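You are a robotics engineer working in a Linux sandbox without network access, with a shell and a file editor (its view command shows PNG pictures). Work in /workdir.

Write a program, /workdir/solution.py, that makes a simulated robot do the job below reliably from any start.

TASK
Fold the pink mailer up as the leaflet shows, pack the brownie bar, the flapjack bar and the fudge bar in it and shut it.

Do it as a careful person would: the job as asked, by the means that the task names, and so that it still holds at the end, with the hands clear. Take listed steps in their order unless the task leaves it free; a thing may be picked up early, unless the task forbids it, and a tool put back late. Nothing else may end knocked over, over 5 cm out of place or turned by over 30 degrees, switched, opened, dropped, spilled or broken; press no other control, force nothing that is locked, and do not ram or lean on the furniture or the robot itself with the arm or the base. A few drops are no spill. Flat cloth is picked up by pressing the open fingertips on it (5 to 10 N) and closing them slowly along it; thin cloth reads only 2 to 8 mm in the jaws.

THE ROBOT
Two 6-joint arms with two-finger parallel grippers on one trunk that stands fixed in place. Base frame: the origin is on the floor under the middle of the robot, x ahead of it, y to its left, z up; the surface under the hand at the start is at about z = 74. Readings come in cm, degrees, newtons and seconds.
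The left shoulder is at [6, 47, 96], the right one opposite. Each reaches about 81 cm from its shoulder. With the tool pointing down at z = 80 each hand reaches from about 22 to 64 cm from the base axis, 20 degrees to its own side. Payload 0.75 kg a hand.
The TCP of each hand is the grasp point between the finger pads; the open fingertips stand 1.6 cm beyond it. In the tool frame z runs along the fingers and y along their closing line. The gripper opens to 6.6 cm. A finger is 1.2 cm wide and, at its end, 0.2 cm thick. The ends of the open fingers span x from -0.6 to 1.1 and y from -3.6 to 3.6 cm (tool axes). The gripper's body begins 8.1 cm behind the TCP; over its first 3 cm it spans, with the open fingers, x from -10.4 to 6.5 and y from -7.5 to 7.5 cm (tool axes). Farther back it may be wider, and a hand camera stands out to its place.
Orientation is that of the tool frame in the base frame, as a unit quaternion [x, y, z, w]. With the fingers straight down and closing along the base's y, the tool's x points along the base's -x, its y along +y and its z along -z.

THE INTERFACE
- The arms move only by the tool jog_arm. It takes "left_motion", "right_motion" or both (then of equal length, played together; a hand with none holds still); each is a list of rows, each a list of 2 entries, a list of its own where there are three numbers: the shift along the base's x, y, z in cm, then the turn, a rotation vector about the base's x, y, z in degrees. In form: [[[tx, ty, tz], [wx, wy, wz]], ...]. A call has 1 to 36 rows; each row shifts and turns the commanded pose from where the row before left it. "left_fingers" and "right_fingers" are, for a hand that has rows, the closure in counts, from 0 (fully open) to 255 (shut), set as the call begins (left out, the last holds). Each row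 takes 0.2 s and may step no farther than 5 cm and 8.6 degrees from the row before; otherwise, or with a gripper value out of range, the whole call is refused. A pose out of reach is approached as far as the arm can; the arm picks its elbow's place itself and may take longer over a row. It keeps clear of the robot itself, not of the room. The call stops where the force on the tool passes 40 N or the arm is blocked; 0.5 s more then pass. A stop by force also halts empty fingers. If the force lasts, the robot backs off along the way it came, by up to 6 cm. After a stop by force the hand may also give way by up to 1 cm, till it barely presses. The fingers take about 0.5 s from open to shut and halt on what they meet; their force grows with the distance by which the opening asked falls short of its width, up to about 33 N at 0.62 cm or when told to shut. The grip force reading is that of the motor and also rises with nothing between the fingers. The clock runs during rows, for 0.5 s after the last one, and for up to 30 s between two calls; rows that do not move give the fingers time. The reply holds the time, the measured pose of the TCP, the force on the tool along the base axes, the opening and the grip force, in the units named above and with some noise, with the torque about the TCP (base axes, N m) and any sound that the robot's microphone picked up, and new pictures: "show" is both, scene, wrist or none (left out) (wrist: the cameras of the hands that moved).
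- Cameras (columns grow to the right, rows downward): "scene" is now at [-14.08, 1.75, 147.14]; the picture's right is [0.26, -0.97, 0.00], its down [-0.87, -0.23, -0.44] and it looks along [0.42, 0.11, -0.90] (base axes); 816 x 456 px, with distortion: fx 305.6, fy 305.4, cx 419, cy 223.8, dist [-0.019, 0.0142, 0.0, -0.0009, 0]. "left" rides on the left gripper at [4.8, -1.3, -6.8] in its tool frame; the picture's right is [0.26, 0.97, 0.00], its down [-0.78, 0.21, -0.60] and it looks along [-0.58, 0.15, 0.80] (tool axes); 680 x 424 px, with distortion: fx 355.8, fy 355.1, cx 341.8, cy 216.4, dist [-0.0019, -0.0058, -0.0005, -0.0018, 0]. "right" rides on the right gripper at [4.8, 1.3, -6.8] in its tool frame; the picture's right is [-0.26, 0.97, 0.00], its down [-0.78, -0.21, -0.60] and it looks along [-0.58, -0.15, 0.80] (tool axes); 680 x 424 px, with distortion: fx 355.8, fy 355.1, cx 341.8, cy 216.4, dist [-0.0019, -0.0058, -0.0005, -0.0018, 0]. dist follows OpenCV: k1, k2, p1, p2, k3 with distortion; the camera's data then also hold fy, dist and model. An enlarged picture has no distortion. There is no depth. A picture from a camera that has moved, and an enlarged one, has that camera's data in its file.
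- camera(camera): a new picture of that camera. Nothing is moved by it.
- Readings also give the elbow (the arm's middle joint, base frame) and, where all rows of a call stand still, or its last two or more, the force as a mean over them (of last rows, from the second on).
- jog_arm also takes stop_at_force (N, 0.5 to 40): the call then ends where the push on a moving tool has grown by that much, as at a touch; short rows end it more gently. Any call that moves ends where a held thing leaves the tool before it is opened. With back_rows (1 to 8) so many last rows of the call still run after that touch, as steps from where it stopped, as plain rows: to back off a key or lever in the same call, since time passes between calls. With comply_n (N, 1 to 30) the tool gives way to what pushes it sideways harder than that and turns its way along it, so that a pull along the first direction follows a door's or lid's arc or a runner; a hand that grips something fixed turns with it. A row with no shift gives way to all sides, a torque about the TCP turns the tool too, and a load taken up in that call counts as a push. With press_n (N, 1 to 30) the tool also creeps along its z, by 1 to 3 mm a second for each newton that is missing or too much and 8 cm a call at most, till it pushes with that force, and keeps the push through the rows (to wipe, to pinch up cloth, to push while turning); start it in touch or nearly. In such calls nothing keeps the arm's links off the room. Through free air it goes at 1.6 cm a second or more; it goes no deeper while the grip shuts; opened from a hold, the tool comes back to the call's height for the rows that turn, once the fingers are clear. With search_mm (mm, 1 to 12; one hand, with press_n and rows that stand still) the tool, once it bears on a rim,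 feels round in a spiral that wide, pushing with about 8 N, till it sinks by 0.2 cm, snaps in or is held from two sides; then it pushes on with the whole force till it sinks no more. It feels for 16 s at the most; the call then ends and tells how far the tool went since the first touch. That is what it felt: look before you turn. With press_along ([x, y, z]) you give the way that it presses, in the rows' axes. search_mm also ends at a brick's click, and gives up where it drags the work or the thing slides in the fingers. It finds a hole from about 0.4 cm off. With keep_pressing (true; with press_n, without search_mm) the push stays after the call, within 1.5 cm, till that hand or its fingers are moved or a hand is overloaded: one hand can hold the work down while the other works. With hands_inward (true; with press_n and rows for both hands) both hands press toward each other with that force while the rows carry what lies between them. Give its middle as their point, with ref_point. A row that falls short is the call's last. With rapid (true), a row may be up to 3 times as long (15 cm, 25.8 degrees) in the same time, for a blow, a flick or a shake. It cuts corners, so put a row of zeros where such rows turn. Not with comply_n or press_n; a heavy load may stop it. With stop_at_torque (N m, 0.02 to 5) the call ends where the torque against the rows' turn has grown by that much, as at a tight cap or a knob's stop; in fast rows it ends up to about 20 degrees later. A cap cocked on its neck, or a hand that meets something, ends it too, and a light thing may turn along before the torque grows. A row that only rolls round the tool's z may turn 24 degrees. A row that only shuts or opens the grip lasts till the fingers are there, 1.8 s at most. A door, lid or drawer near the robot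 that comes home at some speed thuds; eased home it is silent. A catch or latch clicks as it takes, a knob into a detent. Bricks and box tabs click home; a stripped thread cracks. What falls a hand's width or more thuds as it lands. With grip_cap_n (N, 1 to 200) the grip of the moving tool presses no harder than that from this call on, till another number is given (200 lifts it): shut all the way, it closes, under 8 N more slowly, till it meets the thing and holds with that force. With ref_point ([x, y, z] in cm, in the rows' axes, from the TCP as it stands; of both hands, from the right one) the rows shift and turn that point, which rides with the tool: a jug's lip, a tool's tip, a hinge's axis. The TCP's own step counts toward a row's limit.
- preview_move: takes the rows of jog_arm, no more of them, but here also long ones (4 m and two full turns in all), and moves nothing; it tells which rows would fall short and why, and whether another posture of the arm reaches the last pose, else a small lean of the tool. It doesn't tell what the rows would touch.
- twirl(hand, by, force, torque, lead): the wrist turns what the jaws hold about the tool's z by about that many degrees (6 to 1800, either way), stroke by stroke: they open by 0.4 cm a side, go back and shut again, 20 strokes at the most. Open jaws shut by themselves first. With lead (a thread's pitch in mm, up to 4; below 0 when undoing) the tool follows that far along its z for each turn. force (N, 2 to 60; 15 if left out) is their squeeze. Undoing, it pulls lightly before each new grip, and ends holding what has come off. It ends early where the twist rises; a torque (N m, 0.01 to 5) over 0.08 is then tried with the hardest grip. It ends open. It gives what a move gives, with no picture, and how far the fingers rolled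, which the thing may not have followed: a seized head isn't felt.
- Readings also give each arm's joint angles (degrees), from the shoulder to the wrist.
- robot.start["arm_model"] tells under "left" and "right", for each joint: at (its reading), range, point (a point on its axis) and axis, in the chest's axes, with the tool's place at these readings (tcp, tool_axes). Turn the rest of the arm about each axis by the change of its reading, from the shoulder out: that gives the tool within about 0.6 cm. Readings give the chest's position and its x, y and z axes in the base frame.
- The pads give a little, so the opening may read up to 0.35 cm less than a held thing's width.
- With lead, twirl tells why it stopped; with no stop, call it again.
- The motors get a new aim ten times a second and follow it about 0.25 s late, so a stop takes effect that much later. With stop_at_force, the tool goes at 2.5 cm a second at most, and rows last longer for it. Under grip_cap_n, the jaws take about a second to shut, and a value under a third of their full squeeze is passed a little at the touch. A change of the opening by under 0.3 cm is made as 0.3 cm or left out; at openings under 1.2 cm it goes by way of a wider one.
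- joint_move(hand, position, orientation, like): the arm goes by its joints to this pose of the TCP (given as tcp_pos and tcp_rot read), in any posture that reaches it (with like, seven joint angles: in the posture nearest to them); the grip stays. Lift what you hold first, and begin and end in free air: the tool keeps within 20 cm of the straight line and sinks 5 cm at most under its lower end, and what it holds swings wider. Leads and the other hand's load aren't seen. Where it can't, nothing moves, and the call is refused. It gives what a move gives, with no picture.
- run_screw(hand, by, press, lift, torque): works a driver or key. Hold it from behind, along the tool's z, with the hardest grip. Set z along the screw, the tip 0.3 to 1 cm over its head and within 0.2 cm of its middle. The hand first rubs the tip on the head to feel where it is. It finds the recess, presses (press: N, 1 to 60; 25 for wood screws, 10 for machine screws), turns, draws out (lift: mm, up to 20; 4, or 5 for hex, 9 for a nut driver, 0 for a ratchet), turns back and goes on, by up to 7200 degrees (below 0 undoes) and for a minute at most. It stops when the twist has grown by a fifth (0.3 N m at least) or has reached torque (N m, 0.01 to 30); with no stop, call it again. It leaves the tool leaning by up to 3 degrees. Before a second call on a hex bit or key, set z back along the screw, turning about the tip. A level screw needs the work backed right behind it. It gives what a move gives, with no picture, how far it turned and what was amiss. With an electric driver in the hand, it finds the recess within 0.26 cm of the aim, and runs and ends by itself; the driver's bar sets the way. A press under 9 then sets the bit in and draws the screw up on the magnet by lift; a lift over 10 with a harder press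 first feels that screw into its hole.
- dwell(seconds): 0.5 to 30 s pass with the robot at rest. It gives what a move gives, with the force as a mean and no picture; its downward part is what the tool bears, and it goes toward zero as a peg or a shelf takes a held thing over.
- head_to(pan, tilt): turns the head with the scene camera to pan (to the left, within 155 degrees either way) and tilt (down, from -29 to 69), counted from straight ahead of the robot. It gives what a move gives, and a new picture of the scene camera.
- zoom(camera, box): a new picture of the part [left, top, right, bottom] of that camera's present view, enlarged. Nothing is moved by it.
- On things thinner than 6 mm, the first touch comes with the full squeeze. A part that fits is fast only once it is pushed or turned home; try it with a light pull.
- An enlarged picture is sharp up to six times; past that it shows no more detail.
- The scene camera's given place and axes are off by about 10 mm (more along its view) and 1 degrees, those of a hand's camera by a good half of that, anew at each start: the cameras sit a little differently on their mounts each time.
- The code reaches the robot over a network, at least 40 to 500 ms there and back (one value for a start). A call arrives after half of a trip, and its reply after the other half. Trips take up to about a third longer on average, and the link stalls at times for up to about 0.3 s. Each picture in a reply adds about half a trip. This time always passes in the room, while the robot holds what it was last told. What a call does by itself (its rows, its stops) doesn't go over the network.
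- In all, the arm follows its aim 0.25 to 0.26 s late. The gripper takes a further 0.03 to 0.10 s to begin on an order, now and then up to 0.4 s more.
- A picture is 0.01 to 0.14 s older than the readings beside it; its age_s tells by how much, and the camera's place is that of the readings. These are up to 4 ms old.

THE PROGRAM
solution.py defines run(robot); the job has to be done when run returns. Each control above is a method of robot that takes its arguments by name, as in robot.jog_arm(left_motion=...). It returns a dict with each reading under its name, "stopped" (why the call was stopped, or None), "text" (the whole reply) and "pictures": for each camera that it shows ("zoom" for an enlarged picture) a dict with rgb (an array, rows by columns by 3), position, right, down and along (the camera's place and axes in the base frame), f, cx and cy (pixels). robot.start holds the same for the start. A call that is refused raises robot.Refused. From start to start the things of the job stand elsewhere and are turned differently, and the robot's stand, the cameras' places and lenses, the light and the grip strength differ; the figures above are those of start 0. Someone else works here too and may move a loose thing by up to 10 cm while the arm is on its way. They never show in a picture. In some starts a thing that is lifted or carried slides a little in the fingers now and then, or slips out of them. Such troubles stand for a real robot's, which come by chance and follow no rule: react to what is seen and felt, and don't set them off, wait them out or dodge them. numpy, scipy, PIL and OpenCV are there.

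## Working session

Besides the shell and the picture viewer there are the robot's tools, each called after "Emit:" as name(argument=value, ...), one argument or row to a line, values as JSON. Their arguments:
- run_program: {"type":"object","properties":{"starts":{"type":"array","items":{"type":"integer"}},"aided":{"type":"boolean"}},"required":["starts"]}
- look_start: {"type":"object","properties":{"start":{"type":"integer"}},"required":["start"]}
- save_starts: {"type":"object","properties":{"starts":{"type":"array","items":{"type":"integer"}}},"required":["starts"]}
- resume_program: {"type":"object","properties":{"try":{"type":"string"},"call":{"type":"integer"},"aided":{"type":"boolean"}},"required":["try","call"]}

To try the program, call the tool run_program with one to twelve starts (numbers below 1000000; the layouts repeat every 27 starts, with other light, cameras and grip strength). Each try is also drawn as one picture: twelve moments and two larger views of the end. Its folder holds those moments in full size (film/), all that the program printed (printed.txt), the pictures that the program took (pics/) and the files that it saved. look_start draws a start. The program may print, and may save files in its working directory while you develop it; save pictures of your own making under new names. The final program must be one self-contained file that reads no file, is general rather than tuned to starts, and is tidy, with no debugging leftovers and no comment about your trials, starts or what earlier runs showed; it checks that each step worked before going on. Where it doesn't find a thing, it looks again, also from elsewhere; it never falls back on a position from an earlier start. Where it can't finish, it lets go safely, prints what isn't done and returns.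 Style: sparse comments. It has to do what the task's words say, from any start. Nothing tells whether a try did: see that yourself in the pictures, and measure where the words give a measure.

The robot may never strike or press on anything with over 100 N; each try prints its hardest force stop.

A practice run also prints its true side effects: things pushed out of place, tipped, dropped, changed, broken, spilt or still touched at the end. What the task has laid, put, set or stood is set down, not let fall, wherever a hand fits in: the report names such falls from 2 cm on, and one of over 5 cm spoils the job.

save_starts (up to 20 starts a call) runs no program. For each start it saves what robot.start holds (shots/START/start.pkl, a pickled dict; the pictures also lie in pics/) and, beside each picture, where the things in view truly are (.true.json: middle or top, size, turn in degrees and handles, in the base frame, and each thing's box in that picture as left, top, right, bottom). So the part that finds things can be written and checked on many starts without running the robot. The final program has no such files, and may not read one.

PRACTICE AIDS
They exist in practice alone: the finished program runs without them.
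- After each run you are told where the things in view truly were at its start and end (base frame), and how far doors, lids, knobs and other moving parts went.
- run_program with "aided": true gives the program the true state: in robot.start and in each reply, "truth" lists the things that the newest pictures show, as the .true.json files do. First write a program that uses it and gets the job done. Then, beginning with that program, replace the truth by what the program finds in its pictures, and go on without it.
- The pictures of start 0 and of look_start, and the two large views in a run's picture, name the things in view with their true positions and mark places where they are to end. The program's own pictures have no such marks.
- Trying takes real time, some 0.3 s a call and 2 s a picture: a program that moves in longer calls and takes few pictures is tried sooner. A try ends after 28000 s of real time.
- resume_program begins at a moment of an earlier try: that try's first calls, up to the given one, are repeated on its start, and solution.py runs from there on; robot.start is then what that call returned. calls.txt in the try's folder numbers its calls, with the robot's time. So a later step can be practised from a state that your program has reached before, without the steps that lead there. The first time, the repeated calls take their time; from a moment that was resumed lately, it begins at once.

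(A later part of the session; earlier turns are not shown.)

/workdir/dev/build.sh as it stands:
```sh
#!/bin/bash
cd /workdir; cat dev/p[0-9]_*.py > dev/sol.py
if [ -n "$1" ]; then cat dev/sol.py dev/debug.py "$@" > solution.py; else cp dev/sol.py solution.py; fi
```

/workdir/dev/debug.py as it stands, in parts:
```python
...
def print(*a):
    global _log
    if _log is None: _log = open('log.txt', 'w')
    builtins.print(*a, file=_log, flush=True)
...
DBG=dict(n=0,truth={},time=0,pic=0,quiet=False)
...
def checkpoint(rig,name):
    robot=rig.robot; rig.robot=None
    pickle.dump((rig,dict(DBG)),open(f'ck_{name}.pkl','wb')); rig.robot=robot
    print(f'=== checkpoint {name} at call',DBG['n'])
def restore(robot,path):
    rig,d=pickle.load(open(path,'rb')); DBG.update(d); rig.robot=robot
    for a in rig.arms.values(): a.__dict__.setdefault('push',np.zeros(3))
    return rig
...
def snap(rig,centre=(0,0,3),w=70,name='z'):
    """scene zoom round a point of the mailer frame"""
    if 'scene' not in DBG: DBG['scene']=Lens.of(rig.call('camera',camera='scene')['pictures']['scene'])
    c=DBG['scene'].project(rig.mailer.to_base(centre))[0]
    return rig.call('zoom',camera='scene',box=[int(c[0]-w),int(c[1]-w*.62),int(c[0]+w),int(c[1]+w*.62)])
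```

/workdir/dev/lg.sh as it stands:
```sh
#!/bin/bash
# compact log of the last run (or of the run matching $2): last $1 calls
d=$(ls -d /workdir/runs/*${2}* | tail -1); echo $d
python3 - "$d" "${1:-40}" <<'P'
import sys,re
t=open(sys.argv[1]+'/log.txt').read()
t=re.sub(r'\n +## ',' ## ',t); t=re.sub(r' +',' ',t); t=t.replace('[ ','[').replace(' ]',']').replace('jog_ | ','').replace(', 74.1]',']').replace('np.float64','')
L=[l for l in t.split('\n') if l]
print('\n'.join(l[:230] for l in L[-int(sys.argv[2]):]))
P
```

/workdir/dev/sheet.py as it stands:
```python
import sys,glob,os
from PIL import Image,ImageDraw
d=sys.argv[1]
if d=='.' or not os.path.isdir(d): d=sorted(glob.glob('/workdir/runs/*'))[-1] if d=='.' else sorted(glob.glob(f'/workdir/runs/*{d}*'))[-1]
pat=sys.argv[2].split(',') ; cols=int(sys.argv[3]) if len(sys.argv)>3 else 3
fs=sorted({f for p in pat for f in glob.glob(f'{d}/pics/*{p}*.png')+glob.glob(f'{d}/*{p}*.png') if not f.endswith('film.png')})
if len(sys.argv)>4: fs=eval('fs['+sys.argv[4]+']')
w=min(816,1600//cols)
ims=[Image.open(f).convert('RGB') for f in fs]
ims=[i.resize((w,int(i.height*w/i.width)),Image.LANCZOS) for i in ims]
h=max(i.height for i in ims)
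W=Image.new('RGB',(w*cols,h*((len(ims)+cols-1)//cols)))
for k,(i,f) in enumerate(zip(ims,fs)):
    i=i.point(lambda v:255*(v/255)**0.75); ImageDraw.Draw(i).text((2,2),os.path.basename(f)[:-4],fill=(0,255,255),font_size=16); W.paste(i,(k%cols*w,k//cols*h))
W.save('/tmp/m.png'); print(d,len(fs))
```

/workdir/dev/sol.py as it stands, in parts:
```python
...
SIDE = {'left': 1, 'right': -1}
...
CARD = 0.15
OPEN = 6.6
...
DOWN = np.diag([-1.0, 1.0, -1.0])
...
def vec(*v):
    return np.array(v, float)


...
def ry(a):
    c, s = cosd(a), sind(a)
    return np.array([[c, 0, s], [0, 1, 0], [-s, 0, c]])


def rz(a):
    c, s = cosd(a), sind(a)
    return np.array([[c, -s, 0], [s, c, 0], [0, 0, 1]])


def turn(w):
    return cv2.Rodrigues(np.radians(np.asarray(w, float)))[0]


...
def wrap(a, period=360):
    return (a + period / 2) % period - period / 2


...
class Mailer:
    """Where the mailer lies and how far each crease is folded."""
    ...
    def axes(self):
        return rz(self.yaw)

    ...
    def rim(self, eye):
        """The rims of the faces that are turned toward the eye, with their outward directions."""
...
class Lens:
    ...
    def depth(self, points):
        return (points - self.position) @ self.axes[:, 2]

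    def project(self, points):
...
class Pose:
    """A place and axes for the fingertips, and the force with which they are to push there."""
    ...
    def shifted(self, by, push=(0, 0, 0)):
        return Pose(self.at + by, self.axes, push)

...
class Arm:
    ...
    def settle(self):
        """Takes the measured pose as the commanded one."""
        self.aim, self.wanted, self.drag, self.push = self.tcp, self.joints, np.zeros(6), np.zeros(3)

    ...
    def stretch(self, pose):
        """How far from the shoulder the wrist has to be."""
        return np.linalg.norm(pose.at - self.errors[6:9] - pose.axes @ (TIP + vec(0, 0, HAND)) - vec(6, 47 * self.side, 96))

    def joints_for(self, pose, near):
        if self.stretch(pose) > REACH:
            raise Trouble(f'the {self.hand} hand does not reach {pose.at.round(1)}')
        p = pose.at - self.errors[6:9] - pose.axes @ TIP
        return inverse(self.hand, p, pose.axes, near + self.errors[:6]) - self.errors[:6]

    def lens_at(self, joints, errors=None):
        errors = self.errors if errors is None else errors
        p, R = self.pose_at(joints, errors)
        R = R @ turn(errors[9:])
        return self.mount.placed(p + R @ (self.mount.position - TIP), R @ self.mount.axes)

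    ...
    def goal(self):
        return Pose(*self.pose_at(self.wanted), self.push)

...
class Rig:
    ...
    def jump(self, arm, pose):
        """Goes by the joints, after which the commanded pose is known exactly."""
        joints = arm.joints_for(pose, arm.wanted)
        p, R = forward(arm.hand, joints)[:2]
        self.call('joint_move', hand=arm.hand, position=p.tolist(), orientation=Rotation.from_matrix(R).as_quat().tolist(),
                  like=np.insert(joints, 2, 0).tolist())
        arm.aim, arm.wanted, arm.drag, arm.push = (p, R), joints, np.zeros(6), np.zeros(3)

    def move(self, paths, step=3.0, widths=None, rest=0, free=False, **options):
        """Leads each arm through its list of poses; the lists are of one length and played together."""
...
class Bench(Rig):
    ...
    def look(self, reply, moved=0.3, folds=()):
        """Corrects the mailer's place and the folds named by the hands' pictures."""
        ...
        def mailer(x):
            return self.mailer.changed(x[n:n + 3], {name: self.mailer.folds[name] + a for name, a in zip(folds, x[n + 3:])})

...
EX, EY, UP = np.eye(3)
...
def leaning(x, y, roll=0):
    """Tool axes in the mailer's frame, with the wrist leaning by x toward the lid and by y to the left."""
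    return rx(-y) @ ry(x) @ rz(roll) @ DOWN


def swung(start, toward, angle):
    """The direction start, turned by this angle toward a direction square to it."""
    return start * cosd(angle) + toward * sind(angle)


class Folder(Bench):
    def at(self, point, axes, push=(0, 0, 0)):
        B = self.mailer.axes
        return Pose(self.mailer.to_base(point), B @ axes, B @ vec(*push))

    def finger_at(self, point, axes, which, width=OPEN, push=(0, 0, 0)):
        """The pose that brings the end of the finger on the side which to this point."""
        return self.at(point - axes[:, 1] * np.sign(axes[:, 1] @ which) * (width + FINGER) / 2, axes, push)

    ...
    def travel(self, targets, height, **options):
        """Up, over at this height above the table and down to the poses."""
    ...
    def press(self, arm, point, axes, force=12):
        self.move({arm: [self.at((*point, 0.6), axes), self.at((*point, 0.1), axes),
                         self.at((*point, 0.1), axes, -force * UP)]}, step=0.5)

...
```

Emit:
resume_program(
  try="013_start7",
  call=10,
  aided=true,
)

```text
start 7: the program ran to its end; ended at 47 s after 12 calls; force stops 0; side effects: bake box right side is still touched; picture: runs/029_start7/film.png
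truly, at the start (base frame, cm): pink mailer middle [33.8, 2.4, 74.1], turned -94.0 degrees; brownie bar middle [50.7, 26.0, 74.9], turned 96.0 degrees; pink mailer inside top [34.2, 2.3, 74.2], turned -94.0 degrees; flapjack bar middle [54.9, -37.2, 74.8], turned 18.0 degrees; fudge bar middle [46.4, -27.8, 74.8], turned 9.0 degrees; pink mailer right inner wall middle [32.4, -17.2, 74.1], turned to 0.0 degrees (shut 90.0, open 0.0); pink mailer right wall top middle [32.7, -13.8, 74.1], turned to 0.0 degrees (shut 90.0, open 0.0); pink mailer right outer wall middle [32.9, -10.4, 74.1], turned to 0.0 degrees (shut 90.0, open 0.0); pink mailer left outer wall middle [34.7, 15.1, 74.1], turned to 0.0 degrees (shut 90.0, open 0.0); pink mailer right back ear middle [42.1, -10.3, 74.1], turned to 0.0 degrees (shut 90.0, open 0.0); pink mailer left wall top middle [34.9, 18.6, 74.1], turned to 0.0 degrees (shut 90.0, open 0.0); pink mailer left front ear middle [25.5, 15.0, 74.1], turned to -0.0 degrees (shut 90.0, open 0.0); pink mailer left back ear middle [43.8, 13.8, 74.1], turned to 0.0 degrees (shut 90.0, open 0.0); pink mailer front wall middle [24.6, 3.0, 74.1], turned to 0.0 degrees (shut 90.0, open 0.0); pink mailer left inner wall middle [35.2, 21.9, 74.1], turned to 0.0 degrees (shut 90.0, open 0.0); pink mailer back wall middle [43.1, 1.7, 74.1], turned to -0.0 degrees (shut 90.0, open 0.0)
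truly, at the end (base frame, cm): pink mailer middle [34.1, 2.4, 74.1], turned -94.0 degrees; brownie bar middle [50.7, 26.0, 74.9], turned 96.0 degrees; pink mailer inside top [34.5, 2.3, 74.2], turned -94.0 degrees; flapjack bar middle [54.9, -37.2, 74.8], turned 18.0 degrees; fudge bar middle [46.4, -27.8, 74.8], turned 9.0 degrees; pink mailer right back ear middle [42.3, -10.4, 74.1], turned to 0.0 degrees (shut 90.0, open 0.0); pink mailer right outer wall middle [33.1, -10.4, 74.1], turned to -0.0 degrees (shut 90.0, open 0.0); pink mailer left back ear middle [44.1, 13.7, 74.1], turned to -0.0 degrees (shut 90.0, open 0.0); pink mailer right wall top middle [32.8, -13.8, 74.1], turned to 0.1 degrees (shut 90.0, open 0.0); pink mailer back wall middle [43.3, 1.7, 74.1], turned to 0.3 degrees (shut 90.0, open 0.0); pink mailer right lid wing middle [51.8, -10.2, 74.1], turned to -0.1 degrees (shut 90.0, open 0.0); pink mailer right inner wall middle [32.6, -17.2, 74.1], turned to 0.0 degrees (shut 90.0, open 0.0); pink mailer left outer wall middle [35.0, 15.1, 74.1], turned to -0.0 degrees (shut 90.0, open 0.0); pink mailer left lid wing middle [53.5, 12.1, 74.1], turned to -0.1 degrees (shut 90.0, open 0.0); pink mailer left wall top middle [35.3, 18.5, 74.1], turned to 0.0 degrees (shut 90.0, open 0.0); pink mailer lid middle [52.5, 1.0, 74.1], turned to -0.5 degrees (shut 90.0, open 0.0)
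truly, parts that move: pink mailer right inner wall turns from 90 (shut) to 0 (open) degrees: 0 at the start, 0 to 0 on the way, 0 at the end; pink mailer right wall top turns from 90 (shut) to 0 (open) degrees: 0 at the start, 0 to 0.1 on the way, 0.1 at the end; pink mailer right outer wall turns from 90 (shut) to 0 (open) degrees: 0 at the start, 0 to 0 on the way, -0 at the end; pink mailer left outer wall turns from 90 (shut) to 0 (open) degrees: 0 at the start, 0 to 0 on the way, -0 at the end; pink mailer right back ear turns from 90 (shut) to 0 (open) degrees: 0 at the start, 0 to 6.2 on the way, 0 at the end; pink mailer left wall top turns from 90 (shut) to 0 (open) degrees: 0 at the start, 0 to 0 on the way, 0 at the end; pink mailer left front ear turns from 90 (shut) to 0 (open) degrees: -0 at the start, -0 to -0 on the way, -0 at the end; pink mailer left back ear turns from 90 (shut) to 0 (open) degrees: 0 at the start, 0 to 0 on the way, -0 at the end
```

```bash
cd /workdir; dev/lg.sh 44 | grep -v zoom; python3 dev/sheet.py . zoom,right 3 -6:
```

```text
/workdir/runs/029_start7
#11 t30 l [9.03 8.16 7.08] e[0.03 0.16 0.08] F[-1. 0. 3.] w0.00/22 | r [9.05 -11.33 1.48] e[-0.1 -0.03 0.06] F[-0. 1. 3.] w6.60/0 ## [[33.8, 2.4] -4 t0] 
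 look [0.16 0.05 0.14] [52, 26] {} [34.41 2.26 -4.2]
#12 t33 r [9.22 -11.1 -0.04] e[0.07 0.2 0.03] F[-0. 1. 18.] w6.60/0
#13 t39 r [9.24 -11.09 -0.05] e[0.09 0.21 0.02] F[0. 0. 20.] w6.22/5 ## [[34.0, 2.3] -4 t0] 
#14 t42 r [9.15 -11.13 0.49] e[0.22 0.17 0.06] F[9. 10. 12.] w6.13/6 ## [[34.0, 2.4] -4 t0] B=8.2 rbe=6.2
#15 t42 came ## [[34.0, 2.4] -4 t0] B=8.3 rbe=6.2
#16 t44 r [8.72 -11.16 0.85] e[-0.1 0.14 -0.06] F[4. 3. 14.] w5.41/0 ## [[34.1, 2.4] -4 t0] B=0.3 Lid=-0.5
#17 t44 came ## [[34.1, 2.4] -4 t0] B=0.3 Lid=-0.5
#18 t45 r [8.6 -11.14 1.15] e[-0.09 0.16 -0.11] F[5. 7. 14.] w5.39/0 ## [[34.1, 2.4] -4 t0] B=0.3 Lid=-0.5
#19 t45 came ## [[34.1, 2.4] -4 t0] B=0.3 Lid=-0.5
#20 t47 r [8.39 -11.13 1.53] e[-0.1 0.17 -0.12] F[3. 6. 14.] w5.38/0 ## [[34.1, 2.4] -4 t0] B=0.3 Lid=-0.5
#21 t47 came ## [[34.1, 2.4] -4 t0] B=0.3 Lid=-0.5
/workdir/runs/029_start7 6
```

View /tmp/m.png

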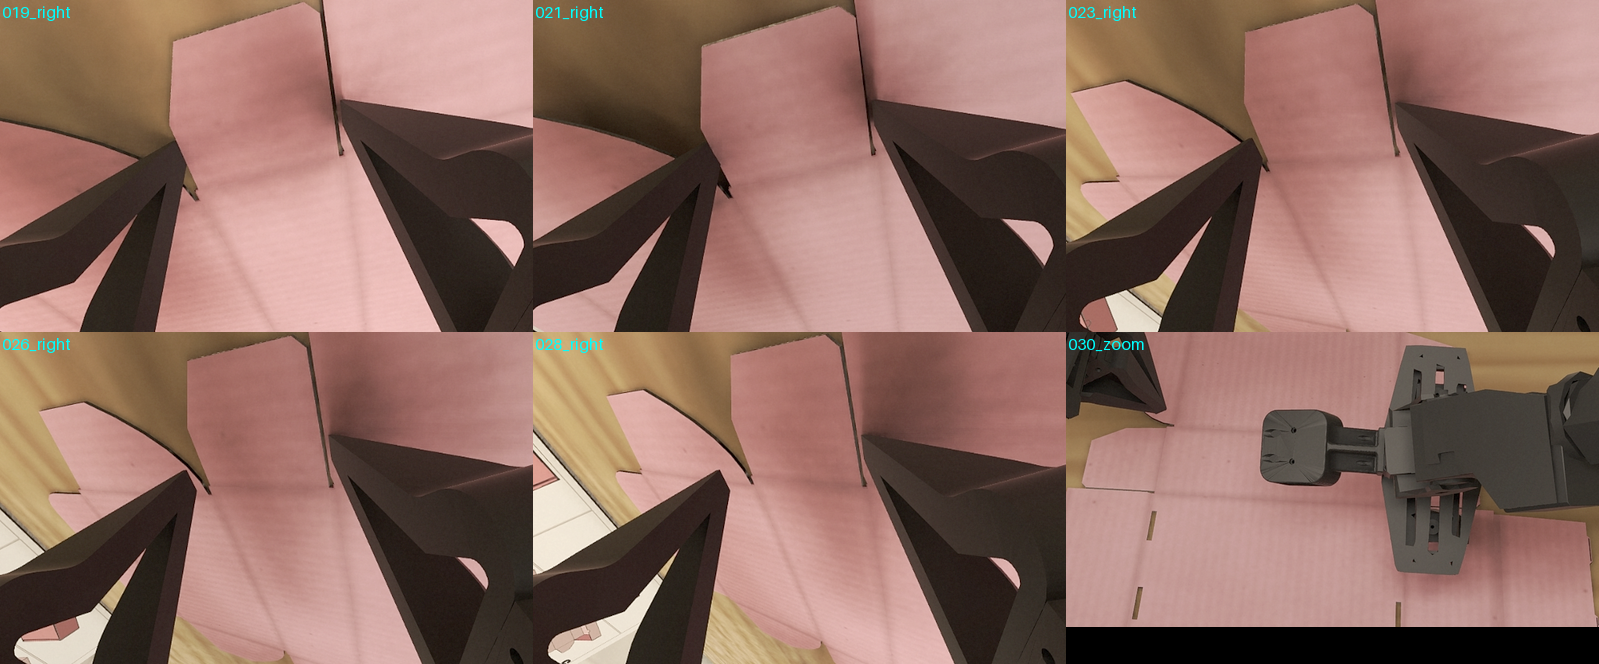

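```bash
cd /workdir; cat > /tmp/e.py <<'E'
def behind(B,u,y,gap=0.2): return vec(6.1,y,CARD/2)+u*swung(EX,UP,B)+gap*swung(EX,UP,B-90)
def beside(s,B,a,t): return ry(-B)@rz(-s*a)@leaning(0,s*(90-t))
def run(robot):
    g=restore(robot,'../013_start7/ck_a.pkl'); L,R=g.arms['left'],g.arms['right']; g.__class__=Folder
    s=-1; arm=R; edge=(12.15,10.7*s); out=EX; axes=leaning(0,0,-90*s); tilt,gap=-1.3,0.3
    def pose(a, width=OPEN, z=0.0, force=20):
        roll = turn(np.cross(out, UP) * a)
        return g.at(vec(*edge, z) - (OPEN - gap) * out + roll @ out * width / 2, roll @ axes, -force * UP)
    A=beside(1,0,0,35)
    def low(y,z): return g.finger_at(vec(16.1,y,z),A,-UP)
    reply = g.travel({arm: pose(tilt, z=1.5, force=0), L:low(14.5,1.5)}, 8, widths={arm: OPEN,L:OPEN}, grip_cap_n=200, show='wrist')
    g.look(reply, 0.6)
    g.move({arm: [pose(tilt, z=0.4, force=0), pose(tilt, force=0), pose(tilt)],L:[low(14.5,.5),low(14.5,.25),low(14.5,.25)]}, step=0.5)
    g.move({arm: [pose(tilt)]}, widths={arm: 5.4}, grip_cap_n=8, rest=2,show='wrist')
    span=arm.width
    angles=np.r_[np.arange(tilt, 3, 0.7), 4.5, 7, 9]
    g.move({arm: [pose(a, span) for a in angles]+[pose(9,span)],L:[low(14.5,.25)]*len(angles)+[low(11.3,.25)]}, step=1.5,show='wrist')
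    snap(g,(8,0,2),70)
    firm=leaning(0,25*s,90*s)
    g.move({arm: [pose(9, span, force=0), pose(9, span, 1.5, 0)]}, widths={arm: OPEN}, grip_cap_n=200,show='wrist')
    g.travel({R:g.at((-1,4*s,1.5),firm)},3,show='wrist')
    g.press(R,(-1,4*s),firm,14)
    checkpoint(g,'b')
    for path in ([(12,9,10,5,28),(20,7.8,8.5,12,22)],[(35,7,8.2,20,12),(50,5.7,8.2,20,4)],[(70,5.5,8.2,20,0),(90,5.5,8.2,20,0)],[(104,5.5,8.2,20,0)],[(80,5.5,8.2,20,0),(48,5.5,8.2,20,4)]):
        g.move({L:[g.finger_at(behind(B,u,y),beside(1,B,a,t),swung(EX,UP,B-90)) for B,u,y,a,t in path]},step=1,show='wrist')
        snap(g,(6,2,6),90)
    checkpoint(g,'c')
E
dev/build.sh /tmp/e.py
```

```text
(no output)
```

Emit:
resume_program(
  try="013_start7",
  call=10,
  aided=true,
)

```text
start 7: the program ran to its end; ended at 65 s after 18 calls; force stops 0; side effects: none; picture: runs/030_start7/film.png
truly, at the start (base frame, cm): pink mailer middle [33.8, 2.4, 74.1], turned -94.0 degrees; brownie bar middle [50.7, 26.0, 74.9], turned 96.0 degrees; pink mailer inside top [34.2, 2.3, 74.2], turned -94.0 degrees; flapjack bar middle [54.9, -37.2, 74.8], turned 18.0 degrees; fudge bar middle [46.4, -27.8, 74.8], turned 9.0 degrees; pink mailer right inner wall middle [32.4, -17.2, 74.1], turned to 0.0 degrees (shut 90.0, open 0.0); pink mailer right wall top middle [32.7, -13.8, 74.1], turned to 0.0 degrees (shut 90.0, open 0.0); pink mailer right outer wall middle [32.9, -10.4, 74.1], turned to 0.0 degrees (shut 90.0, open 0.0); pink mailer left outer wall middle [34.7, 15.1, 74.1], turned to 0.0 degrees (shut 90.0, open 0.0); pink mailer right back ear middle [42.1, -10.3, 74.1], turned to 0.0 degrees (shut 90.0, open 0.0); pink mailer left wall top middle [34.9, 18.6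, 74.1], turned to 0.0 degrees (shut 90.0, open 0.0); pink mailer left front ear middle [25.5, 15.0, 74.1], turned to -0.0 degrees (shut 90.0, open 0.0); pink mailer left back ear middle [43.8, 13.8, 74.1], turned to 0.0 degrees (shut 90.0, open 0.0); pink mailer front wall middle [24.6, 3.0, 74.1], turned to 0.0 degrees (shut 90.0, open 0.0); pink mailer left inner wall middle [35.2, 21.9, 74.1], turned to 0.0 degrees (shut 90.0, open 0.0); pink mailer back wall middle [43.1, 1.7, 74.1], turned to -0.0 degrees (shut 90.0, open 0.0)
truly, at the end (base frame, cm): pink mailer middle [27.4, -2.1, 74.1], turned -88.0 degrees; brownie bar middle [50.8, 25.8, 74.9], turned 97.0 degrees; pink mailer inside top [27.8, -2.0, 74.2], turned -88.0 degrees; flapjack bar middle [54.9, -37.2, 74.8], turned 18.0 degrees; fudge bar middle [46.4, -27.8, 74.8], turned 9.0 degrees; pink mailer back wall middle [36.7, -1.7, 74.1], turned to -0.0 degrees (shut 90.0, open 0.0); pink mailer left lid wing middle [45.6, 9.8, 74.1], turned to 0.5 degrees (shut 90.0, open 0.0); pink mailer left back ear middle [36.1, 10.3, 74.2], turned to 1.1 degrees (shut 90.0, open 0.0); pink mailer right back ear middle [37.0, -13.8, 74.2], turned to 1.1 degrees (shut 90.0, open 0.0); pink mailer lid middle [45.9, -1.4, 74.1], turned to 0.0 degrees (shut 90.0, open 0.0); pink mailer right outer wall middle [27.9, -14.8, 74.1], turned to 0.4 degrees (shut 90.0, open 0.0); pink mailer right lid wing middle [46.5, -12.5, 74.1], turned to 0.8 degrees (shut 90.0, open 0.0); pink mailer left outer wall middle [26.9, 10.7, 74.1], turned to -0.0 degrees (shut 90.0, open 0.0); pink mailer left wall top middle [26.8, 14.2, 74.1], turned to 0.1 degrees (shut 90.0, open 0.0); pink mailer front wall middle [18.2, -2.4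, 74.1], turned to -0.1 degrees (shut 90.0, open 0.0); pink mailer right wall top middle [28.0, -18.3, 74.2], turned to 0.9 degrees (shut 90.0, open 0.0)
truly, parts that move: pink mailer right inner wall turns from 90 (shut) to 0 (open) degrees: 0 at the start, 0 to 0 on the way, 0 at the end; pink mailer right wall top turns from 90 (shut) to 0 (open) degrees: 0 at the start, 0 to 0.9 on the way, 0.9 at the end; pink mailer right outer wall turns from 90 (shut) to 0 (open) degrees: 0 at the start, 0 to 2.6 on the way, 0.4 at the end; pink mailer left outer wall turns from 90 (shut) to 0 (open) degrees: 0 at the start, -0.3 to 0 on the way, -0 at the end; pink mailer right back ear turns from 90 (shut) to 0 (open) degrees: 0 at the start, 0 to 5.1 on the way, 1.1 at the end; pink mailer left wall top turns from 90 (shut) to 0 (open) degrees: 0 at the start, 0 to 0.1 on the way, 0.1 at the end; pink mailer left front ear turns from 90 (shut) to 0 (open) degrees: -0 at the start, -0 to -0 on the way, -0 at the end; pink mailer left back ear turns from 90 (shut) to 0 (open) degrees: 0 at the start, 0 to 1.1 on the way, 1.1 at the end
```

```bash
cd /workdir; dev/lg.sh 44 | grep -v zoom; python3 dev/sheet.py . zoom 3
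```

```text
/workdir/runs/030_start7
#11 t30 l [16.31 12.84 4.45] e[0.21 0.28 0.18] F[-8. 2. 4.] w6.60/0 | r [9.08 -10.77 1.5] e[-0.07 -0.07 0.08] F[-0. 1. 3.] w6.60/0 ## [[33.8, 2.8] -4 t0] 
 look [0.22 0.47 -0.39] [72, 25] {} [34.47 2.68 -4.73]
#12 t33 l [16.12 12.32 3.55] e[0.02 -0.24 0.53] F[-11. 3. 9.] w6.53/0 | r [9.29 -10.6 -0.06] e[0.14 0.1 0.02] F[-4. -6. 21.] w6.58/0
#13 t39 r [9.29 -10.57 -0.06] e[0.14 0.13 0.02] F[-1. -2. 21.] w6.14/8 ## [[34.0, 2.8] -4 t0] 
#14 t42 l [15.93 9.29 3.01] e[-0.17 -0.07 -0.] F[-10. 3. 5.] w6.60/0 | r [9.21 -10.63 0.54] e[0.33 0.07 0.05] F[8. 9. 13.] w6.13/7 ## [[34.1, 2.9] -5 t0] B=9.9 rbe=5.0
#16 t44 r [8.7 -10.94 1.26] e[-0.18 -0.24 -0.72] F[1. 0. -6.] w6.60/0 ## [[33.9, 2.7, 74.6] -5 t3] B=0.7 Lid=0.8 rbe=2.0 lo=-0.3 ro=2.6 lw=3.4 rw=0.6
#17 t50 r [1.33 -5.59 2.7] e[2.33 -1.59 1.2] F[-3. -4. -1.] w6.60/0 !!right hand out of reach, approrow 23 (row 23: joint 6 at its end (1 is at the shoulder); short by 0.2 cm and 4 ## [[33.9, 2.7, 74.6] -5 t3] B=0.7 Lid=0.8 rfe=2.
#18 t51 r [1.83 -4.9 3.38] e[2.83 -0.9 3.28] F[-2. -6. -0.] w6.60/0 !!right hand out of reach, approrow 2 (row 2: joint 6 at its end (1 is at the shoulder); short by 0.2 cm and 3.0
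=== checkpoint b at call 18
#19 t53 l [11.97 7.25 5.1] e[-0.2 -0.01 -0.31] F[2. -0. 1.] w6.60/0 ## [[31.4, 0.0, 75.3] -6 t5] B=0.7 Lid=0.8 rbe=1.3 lo=-0.3 ro=2.0 rt=0.4 lw=3.0
#21 t56 l [7.14 7.88 5.96] e[-0.14 -0.1 -0.46] F[10. -3. -8.] w6.60/0 ## [[28.7, -1.2, 75.8] -2 t8] B=0.7 Lid=0.7 rbe=1.3 lo=-0.3 ro=1.9 lw=2.9 rw=0.6
#23 t59 l [2.78 8.09 5.22] e[-0.14 -0.11 -0.36] F[7. -2. -8.] w6.60/0 ## [[27.4, -2.1] 2 t0] lbe=1.1 rbe=1.1 ro=0.4 rt=0.9 lw=0.5 rw=0.8
#25 t60 l [1.77 8.12 4.49] e[0.08 -0.08 -0.15] F[3. 0. 1.] w6.60/0 ## [[27.4, -2.1] 2 t0] lbe=1.1 rbe=1.1 ro=0.4 lw=0.5 rw=0.8
#27 t65 l [7.15 7.87 6.17] e[-0.22 -0.11 -0.06] F[-7. 2. 4.] w6.60/0 ## [[27.4, -2.1] 2 t0] lbe=1.1 rbe=1.1 ro=0.4 rt=0.9 lw=0.5 rw=0.8
=== checkpoint c at call 28
/workdir/runs/030_start7 6
```

View /tmp/m.png

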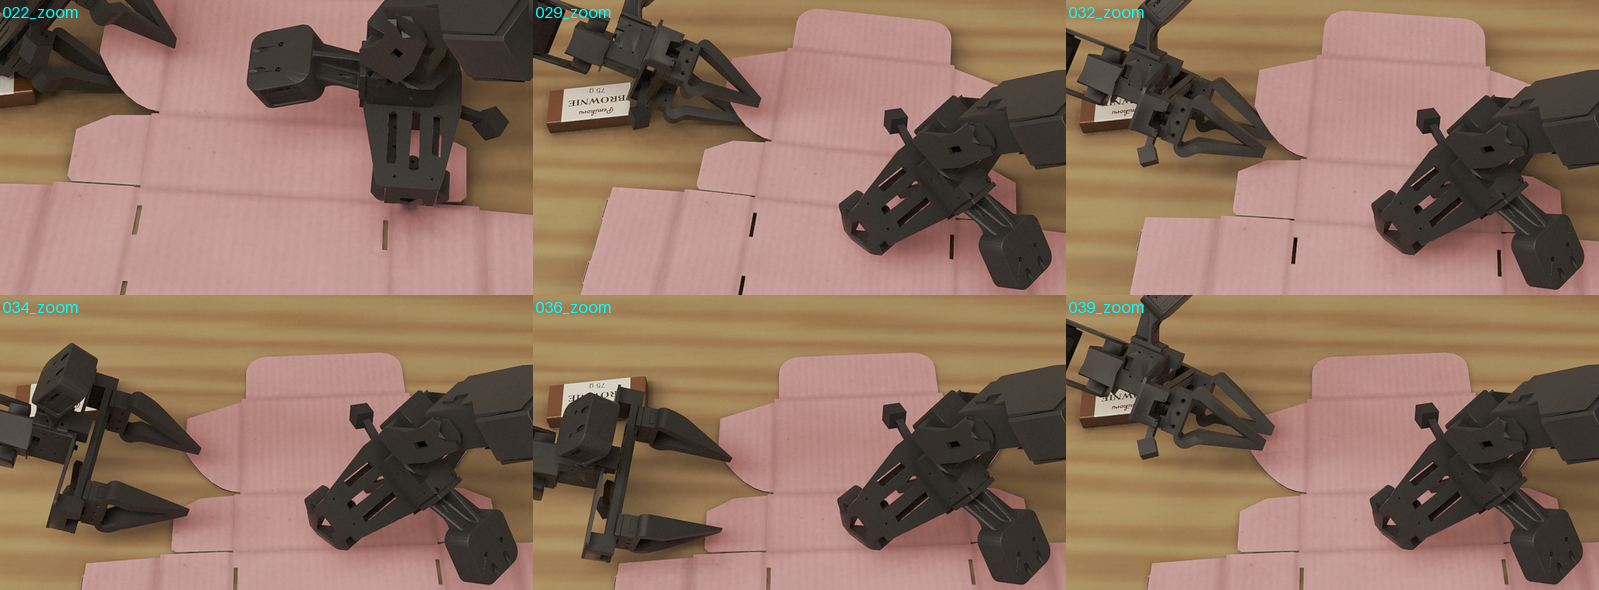

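```bash
cd /workdir
cat > /tmp/e.py <<'E'
def behind(B,u,y,gap=0.2): return vec(6.1,y,CARD/2)+u*swung(EX,UP,B)+gap*swung(EX,UP,B-90)
def beside(s,B,a,t): return ry(-B)@rz(-s*a)@leaning(0,s*(90-t))
def run(robot):
    g=restore(robot,'../026_start26/ck_a.pkl'); L,R=g.arms['left'],g.arms['right']; g.__class__=Folder
    s=-1; arm=R; edge=(12.15,10.7*s); out=EX; axes=leaning(0,0,-90*s); tilt,gap=-1.3,0.3
    def pose(a, width=OPEN, z=0.0, force=20):
        roll = turn(np.cross(out, UP) * a)
        return g.at(vec(*edge, z) - (OPEN - gap) * out + roll @ out * width / 2, roll @ axes, -force * UP)
    A=beside(1,0,0,35)
    def low(y,z): return g.finger_at(vec(16.1,y,z),A,-UP)
    reply = g.travel({arm: pose(tilt, z=1.5, force=0), L:low(14.5,1.5)}, 8, widths={arm: OPEN,L:OPEN}, grip_cap_n=200, show='wrist')
    g.look(reply, 0.6)
    g.move({arm: [pose(tilt, z=0.4, force=0), pose(tilt, force=0), pose(tilt)],L:[low(14.5,.5),low(14.5,.25),low(14.5,.25)]}, step=0.5)
    g.move({arm: [pose(tilt)]}, widths={arm: 5.4}, grip_cap_n=8, rest=2,show='wrist')
    span=arm.width
    angles=np.r_[np.arange(tilt, 3, 0.7), 4.5, 7, 9]
    g.move({arm: [pose(a, span) for a in angles]+[pose(9,span)],L:[low(14.5,.25)]*len(angles)+[low(11.3,.25)]}, step=1.5,show='wrist')
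    firm=leaning(0,45*s,-90*s)
    g.move({arm: [pose(9, span, force=0), pose(9, span, 2.5, 0)]}, widths={arm: OPEN}, grip_cap_n=200,show='wrist')
    g.travel({R:g.at((-1,7*s,2),firm)},4,widths={R:0},show='wrist')
    g.press(R,(-1,7*s),firm,14)
    checkpoint(g,'b')
    def lift(B,u,y,a,t,w=OPEN): return g.finger_at(behind(B,u,y),beside(1,B,a,t),swung(EX,UP,B-90),w)
    for path in ([(12,9,10,5,28),(20,7.8,8.5,12,22)],[(35,7,8.2,20,12),(55,5.7,8.2,20,3)]):
        g.move({L:[lift(*p) for p in path]},step=1,show='wrist')
        snap(g,(6,2,6),90)
    g.mailer=Mailer(35.5,g.mailer.y,g.mailer.yaw)
    firm=leaning(-25,45*s,-90*s)
    g.move({L:[lift(55,5.7,8.2,20,3,4)],R:[g.at((-1,7*s,.1),firm,-14*UP)]},step=.8,widths={L:4},show='wrist')
    for path in ([(70,5.5,8.2,20,0),(90,5.5,8.2,20,0)],[(112,5.5,8.2,20,0)],[(80,5.5,8.2,20,0),(50,5.5,8.2,20,4)]):
        g.move({L:[lift(*p,4) for p in path]},step=1,show='wrist')
        snap(g,(6,2,6),90)
    checkpoint(g,'c')
E
dev/build.sh /tmp/e.py
```

```text
(no output)
```

Emit:
resume_program(
  try="026_start26",
  call=8,
  aided=true,
)

```text
start 26: the program ran to its end; ended at 64 s after 18 calls; force stops 0; side effects: bake box is still touched; picture: runs/031_start26/film.png
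truly, at the start (base frame, cm): pink mailer middle [31.5, -3.0, 74.1], turned -87.0 degrees; brownie bar middle [32.6, 32.6, 74.9], turned 144.0 degrees; pink mailer inside top [31.9, -2.9, 74.2], turned -87.0 degrees; flapjack bar middle [30.5, -34.2, 74.8], turned 31.0 degrees; fudge bar middle [51.3, -31.8, 74.8], turned 109.0 degrees; pink mailer left outer wall middle [30.9, 9.8, 74.1], turned to 0.0 degrees (shut 90.0, open 0.0); pink mailer left back ear middle [40.1, 9.5, 74.1], turned to 0.0 degrees (shut 90.0, open 0.0); pink mailer left wall top middle [30.7, 13.2, 74.1], turned to 0.0 degrees (shut 90.0, open 0.0); pink mailer left inner wall middle [30.6, 16.6, 74.1], turned to 0.0 degrees (shut 90.0, open 0.0); pink mailer back wall middle [40.8, -2.5, 74.1], turned to -0.0 degrees (shut 90.0, open 0.0); pink mailer left front ear middle [21.8, 8.6, 74.1], turned to -0.0 degrees (shut 90.0, open 0.0); pink mailer left lid wing middle [49.6, 9.1, 74.1], turned to 0.0 degrees (shut 90.0, open 0.0); pink mailer right inner wall middle [32.5, -22.6, 74.1], turned to 0.0 degrees (shut 90.0, open 0.0); pink mailer right wall top middle [32.3, -19.2, 74.1], turned to 0.0 degrees (shut 90.0, open 0.0); pink mailer front wall middle [22.3, -3.4, 74.1], turned to 0.0 degrees (shut 90.0, open 0.0); pink mailer right outer wall middle [32.2, -15.7, 74.1], turned to 0.0 degrees (shut 90.0, open 0.0)
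truly, at the end (base frame, cm): pink mailer middle [31.6, -2.9, 74.1], turned -88.0 degrees; brownie bar middle [32.6, 32.6, 74.9], turned 144.0 degrees; pink mailer inside top [32.0, -2.9, 74.2], turned -88.0 degrees; flapjack bar middle [30.5, -34.2, 74.8], turned 31.0 degrees; fudge bar middle [51.3, -31.8, 74.8], turned 109.0 degrees; pink mailer right outer wall middle [32.0, -15.7, 74.1], turned to 0.0 degrees (shut 90.0, open 0.0); pink mailer right wall top middle [32.1, -19.1, 74.1], turned to 0.1 degrees (shut 90.0, open 0.0); pink mailer right back ear middle [41.1, -14.7, 74.1], turned to 0.5 degrees (shut 90.0, open 0.0); pink mailer left back ear middle [40.4, 9.4, 74.1], turned to 0.0 degrees (shut 90.0, open 0.0); pink mailer left lid wing middle [49.9, 8.8, 74.1], turned to 0.0 degrees (shut 90.0, open 0.0); pink mailer back wall middle [40.9, -2.6, 74.1], turned to -0.0 degrees (shut 90.0, open 0.0); pink mailer right front ear middle [22.8, -15.2, 74.1], turned to 0.0 degrees (shut 90.0, open 0.0); pink mailer right inner wall middle [32.2, -22.5, 74.1], turned to 0.0 degrees (shut 90.0, open 0.0); pink mailer lid middle [50.1, -2.3, 74.1], turned to 0.0 degrees (shut 90.0, open 0.0); pink mailer front wall middle [22.3, -3.2, 74.1], turned to 0.0 degrees (shut 90.0, open 0.0); pink mailer left outer wall middle [31.2, 9.9, 74.1], turned to 0.0 degrees (shut 90.0, open 0.0)
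truly, parts that move: pink mailer left outer wall turns from 90 (shut) to 0 (open) degrees: 0 at the start, 0 to 0 on the way, 0 at the end; pink mailer left back ear turns from 90 (shut) to 0 (open) degrees: 0 at the start, 0 to 0 on the way, 0 at the end; pink mailer left wall top turns from 90 (shut) to 0 (open) degrees: 0 at the start, 0 to 0 on the way, 0 at the end; pink mailer left inner wall turns from 90 (shut) to 0 (open) degrees: 0 at the start, 0 to 0 on the way, 0 at the end; pink mailer back wall turns from 90 (shut) to 0 (open) degrees: -0 at the start, -0 to 0.2 on the way, -0 at the end; pink mailer left front ear turns from 90 (shut) to 0 (open) degrees: -0 at the start, -0 to -0 on the way, -0 at the end; pink mailer left lid wing turns from 90 (shut) to 0 (open) degrees: 0 at the start, -0.1 to 0 on the way, 0 at the end; pink mailer right inner wall turns from 90 (shut) to 0 (open) degrees: 0 at the start, 0 to 0 on the way, 0 at the end
```

```bash
cd /workdir; dev/lg.sh 44 | grep -v zoom; python3 dev/sheet.py . zoom 3
```

```text
/workdir/runs/031_start26
#9 t24 l [16.17 12.77 4.38] e[0.07 0.21 0.11] F[-9. 4. 5.] w6.60/0 | r [9.05 -10.44 1.59] e[-0.1 0.26 0.17] F[2. 0. 3.] w6.60/0 ## [[31.5, -3.0] 3 t0] 
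 look [0.17 0.07 -0.01] [69, 19] {} [30.78 -2.85 2.51]
#10 t27 l [16.37 12.58 3.07] e[0.27 0.02 0.05] F[-6. 2. 5.] w6.60/0 | r [8.99 -10.41 -0.11] e[-0.16 0.29 -0.04] F[-6. -6. 22.] w6.60/0
#11 t33 r [8.99 -10.4 -0.11] e[-0.16 0.3 -0.04] F[-2. -1. 24.] w6.49/6 ## [[31.6, -2.9] 3 t0] 
#12 t37 l [16.18 9.36 3.12] e[0.08 -0. 0.1] F[-9. 6. 5.] w6.60/0 | r [8.4 -10.54 0.4] e[-0.66 0.16 -0.11] F[-1. 2. 12.] w5.36/0 ## [[31.8, -2.9] 2 t0] Lid=-0.3 T=0.3 rbe=0.5
#13 t39 r [8.59 -10.55 2.89] e[-0.47 0.15 -0.12] F[-0. 0. -6.] w6.56/0 ## [[31.5, -3.0] 2 t0] T=0.3 rbe=0.5
#14 t42 r [-1.01 -6.96 1.92] e[-0.01 0.04 -0.08] F[-1. -1. 5.] w0.00/24 ## [[31.5, -3.0] 2 t0] T=0.3 rbe=0.5
#15 t45 r [-0.92 -6.85 0.42] e[0.08 0.15 0.32] F[-5. -3. 17.] w0.00/24
=== checkpoint b at call 15
#16 t47 l [12.17 7.33 5.38] e[-0.01 0.06 -0.03] F[-7. 5. 6.] w6.60/0 ## [[31.6, -2.9] 2 t0] rbe=0.5
#18 t50 l [6.81 8.04 6.36] e[0.07 0.01 -0.16] F[9. -5. -8.] w6.60/0 ## [[31.6, -2.9] 2 t0] rbe=0.5
#20 t53 l [6.54 8.19 6.09] e[-1.27 0.09 0.3] F[-10. 4. 5.] w4.00/0 | r [-2.76 -6.94 0.39] e[-1.76 0.06 0.29] F[2. -1. 16.] w0.00/24 !!right hand out of reach, approrow 6 (row 6: joint 6 at its end (1 is at the shoulder); short by 
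#21 t56 l [4.79 8.06 6.18] e[0.57 -0.14 0.6] F[9. -5. -8.] w4.00/0 ## [[31.6, -2.9] 2 t0] rbe=0.5
#23 t58 l [3.35 7.99 5.44] e[1.06 -0.21 0.97] F[5. -4. -5.] w4.00/0 !!left hand out of reach, approarow 5 (row 5: joint 6 at its end (1 is at the shoulder); short by 0.4 cm and 1.0 ## [[31.6, -2.9] 2 t0] rbe=0.5
#25 t63 l [8.33 7.81 6.75] e[0.16 -0.26 1.3] F[-9. 5. 5.] w4.00/0 ## [[31.6, -2.9] 2 t0] rbe=0.5
=== checkpoint c at call 26
/workdir/runs/031_start26 5
```

View /tmp/m.png

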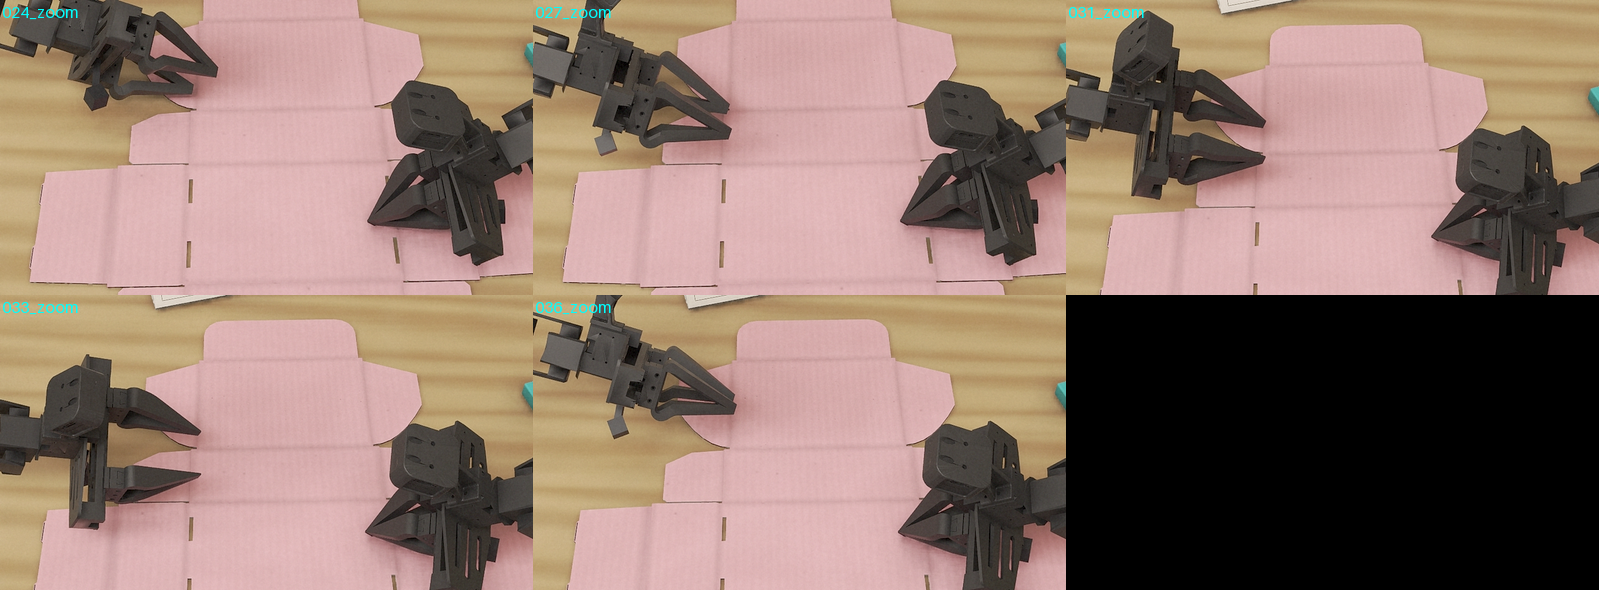

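```bash
cd /workdir; cat > /tmp/t.py <<'E'
import pickle
from clear import *
st=pickle.load(open('/workdir/shots/7/start.pkl','rb'))
for h in SIDE: print(h,[ (j.get('name',''),j['range']) for j in st['arm_model'][h]['joints']] if 'joints' in st['arm_model'][h] else st['arm_model'][h])
f=open('/workdir/runs/031_start26/rec.pkl','rb')
while True:
    try: r=pickle.load(f)
    except EOFError: break
    print(r[0],r[1].round(0))
E
dev/py /tmp/t.py; grep -h "out of reach" runs/031_start26/log.txt | cut -c1-60; tail -12 runs/031_start26/calls.txt | cut -c1-300; python3 dev/sheet.py . right 3 1:4
```

```text
left {'at': [52.41, 19.58, 0.0, 72.84, 0.05, 88.92, 52.24], 'range': [[-175.0, 175.0], [-104.0, 70.0], [0.0, 0.0], [2.0, 178.0], [-175.0, 175.0], [-105.0, 126.0], [-175.0, 175.0]], 'point': [[6.0, 47.0, -4.81], [6.0, 47.0, 0.0], [6.0, 47.0, 0.0], [15.56, 34.59, 26.27], [27.75, 18.75, 25.42], [33.84, 10.84, 25.0], [33.68, 11.03, 14.53]], 'axis': [[0.0, 0.0, -1.0], [0.7924, 0.61, 0.0], [0.0, 0.0, 0.0], [0.7924, 0.61, 0.0], [-0.6095, 0.7917, 0.0422], [0.7924, 0.61, -0.0009], [0.0151, -0.018, 0.9997]], 'slides': [False, False, False, False, False, False, False], 'tcp': [33.55, 11.2, 5.03], 'tool_axes': [[-0.9999, 0.002, 0.0143], [0.0022, 0.9998, 0.018], [-0.0143, 0.018, -0.9997]]}
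right {'at': [40.96, 9.72, 0.0, 90.89, 0.04, 80.64, 40.76], 'range': [[-175.0, 175.0], [-104.0, 70.0], [0.0, 0.0], [2.0, 178.0], [-175.0, 175.0], [-105.0, 126.0], [-175.0, 175.0]], 'point': [[6.0, -47.0, -4.8], [6.0, -47.0, 0.0], [6.0, -47.0, 0.0], [14.26, -39.83, 28.56], [29.1, -26.94, 24.88], [36.52, -20.5, 23.04], [36.35, -20.64, 12.57]], 'axis': [[0.0, 0.0, 1.0], [-0.6556, 0.7551, 0.0], [0.0, 0.0, 0.0], [-0.6556, 0.7551, 0.0], [0.7422, 0.6444, -0.184], [-0.6555, 0.7552, 0.0007], [-0.0169, -0.0137, -0.9998]], 'slides': [False, False, False, False, False, False, False], 'tcp': [36.19, -20.78, 3.07], 'tool_axes': [[-0.9999, -0.0025, 0.0161], [-0.0027, 0.9999, -0.0137], [-0.0161, -0.0137, -0.9998]]}
left [ 23.  42.  98.  89.  45. -36.]
right [ 44.  41.  85.   2.  52. -47.]
left [ 23.  45.  97.  90.  45. -37.]
right [ 44.  43.  84.   2.  51. -48.]
right [ 44.  43.  84.   2.  51. -48.]
left [ 26.  46.  93.  91.  43. -35.]
right [ 48.  38.  94.  -8.  40. -37.]
right [ 48.  35.  93.  -8.  43. -38.]
right [  41.   31.  124.  101.   31. -143.]
right [  41.   34.  124.  106.   33. -148.]
left [ 29.  45.  99. 103.  51. -68.]
left [  30.   43.  107.  108.   60. -110.]
left [  26.   48.   97.  102.   61. -104.]
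right [  44.   33.  127.  139.   28. -175.]
left [  30.   42.  108.  117.   55. -149.]
left [  33.   42.  115.  130.   54. -175.]
left [ 26.  49.  93. 102.  62. -99.]
#20 t53 jog_ | l [6.54 8.19 6.09] e[-1.27  0.09  0.3 ] F[-10
#23 t58 jog_ | l [3.35 7.99 5.44] e[ 1.06 -0.21  0.97] F[ 5.
15 44.7 s jog_arm
16 46.9 s jog_arm
17 47.3 s zoom
18 50.3 s jog_arm
19 50.7 s zoom
20 53.0 s jog_arm
21 56.1 s jog_arm
22 56.6 s zoom
23 58.5 s jog_arm
24 59.0 s zoom
25 62.9 s jog_arm
26 63.4 s zoom
/workdir/runs/031_start26 3
```

View /tmp/m.png

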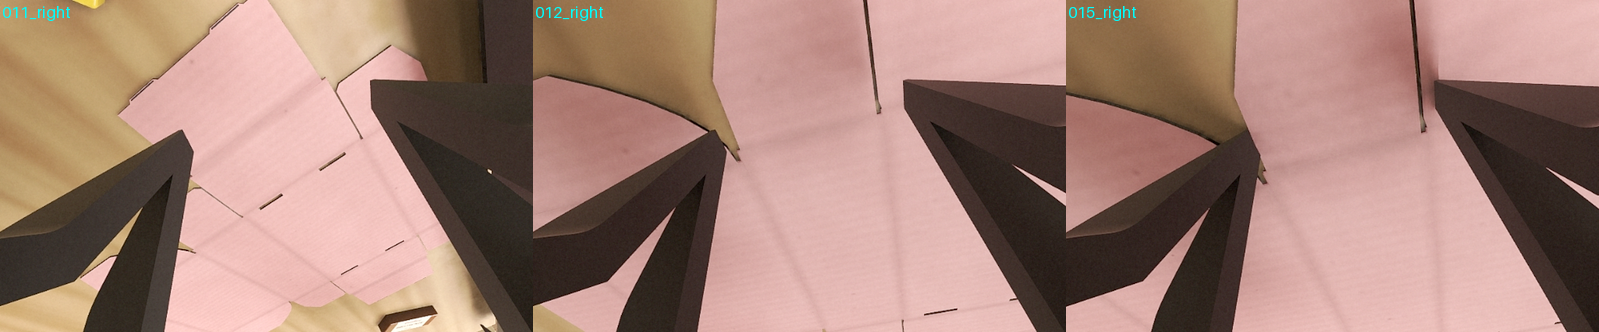

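```bash
cd /workdir; cat > /tmp/e.py <<'E'
def run(robot):
    g=restore(robot,'../026_start26/ck_a.pkl'); L,R=g.arms['left'],g.arms['right']; g.__class__=Folder
    DBG['quiet']=True
    rng=np.random.default_rng(1); data=[]
    for arm in (L,R):
        s=arm.side
        for a in (L,R): g.jump(a,Pose((30,36*a.side,100),DOWN))
        for flip in (0,1):
            poses=[]
            while len(poses)<14:
                A=leaning(rng.uniform(-45,25),s*rng.uniform(-15,62),rng.uniform(-120,120))
                p=g.at((rng.uniform(-8,16),s*rng.uniform(6,22),rng.uniform(8,11)),A)
                if arm.stretch(p)>58 or (p.at-A[:,2]*12)[0]<26: continue
                q=arm.joints_for(p,vec(45,30,90,0,60,0))
                if (q[4]<0)!=flip: q=np.r_[q[:3],wrap(q[3]+180),-q[4],wrap(q[5]+180)]
                if abs(q[3])>140 or abs(q[5])>160 or not 18<abs(q[4])<95: continue
                lens=arm.lens_at(q); pts=g.mailer.rim(lens.position)[0]; px=lens.project(pts)
                if lens.axes[2,2]>-0.45 or ((px>0)&(px<[680,330])).all(1)[lens.depth(pts)>3].sum()<230: continue
                poses.append((p,q))
            poses.sort(key=lambda t:t[1][3])
            for p,q in poses:
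                try:
                    g.move({arm:[arm.goal.shifted(UP*8)]})
                    arm.wanted=q; g.jump(arm,p.shifted(UP*8))
                    r=g.move({arm:[p]},rest=1,show='wrist')
                    pic=r['pictures'][arm.hand]
                    data.append((arm.hand,arm.joints,arm.drag,{k:pic[k] for k in pic}))
                except (robot.Refused,Trouble) as e: print('refused',str(e)[:150]); arm.settle()
        g.move({arm:[arm.goal.shifted(UP*10)]})
    pickle.dump(data,open('cal.pkl','wb'))
E
dev/build.sh /tmp/e.py
```

```text
(no output)
```

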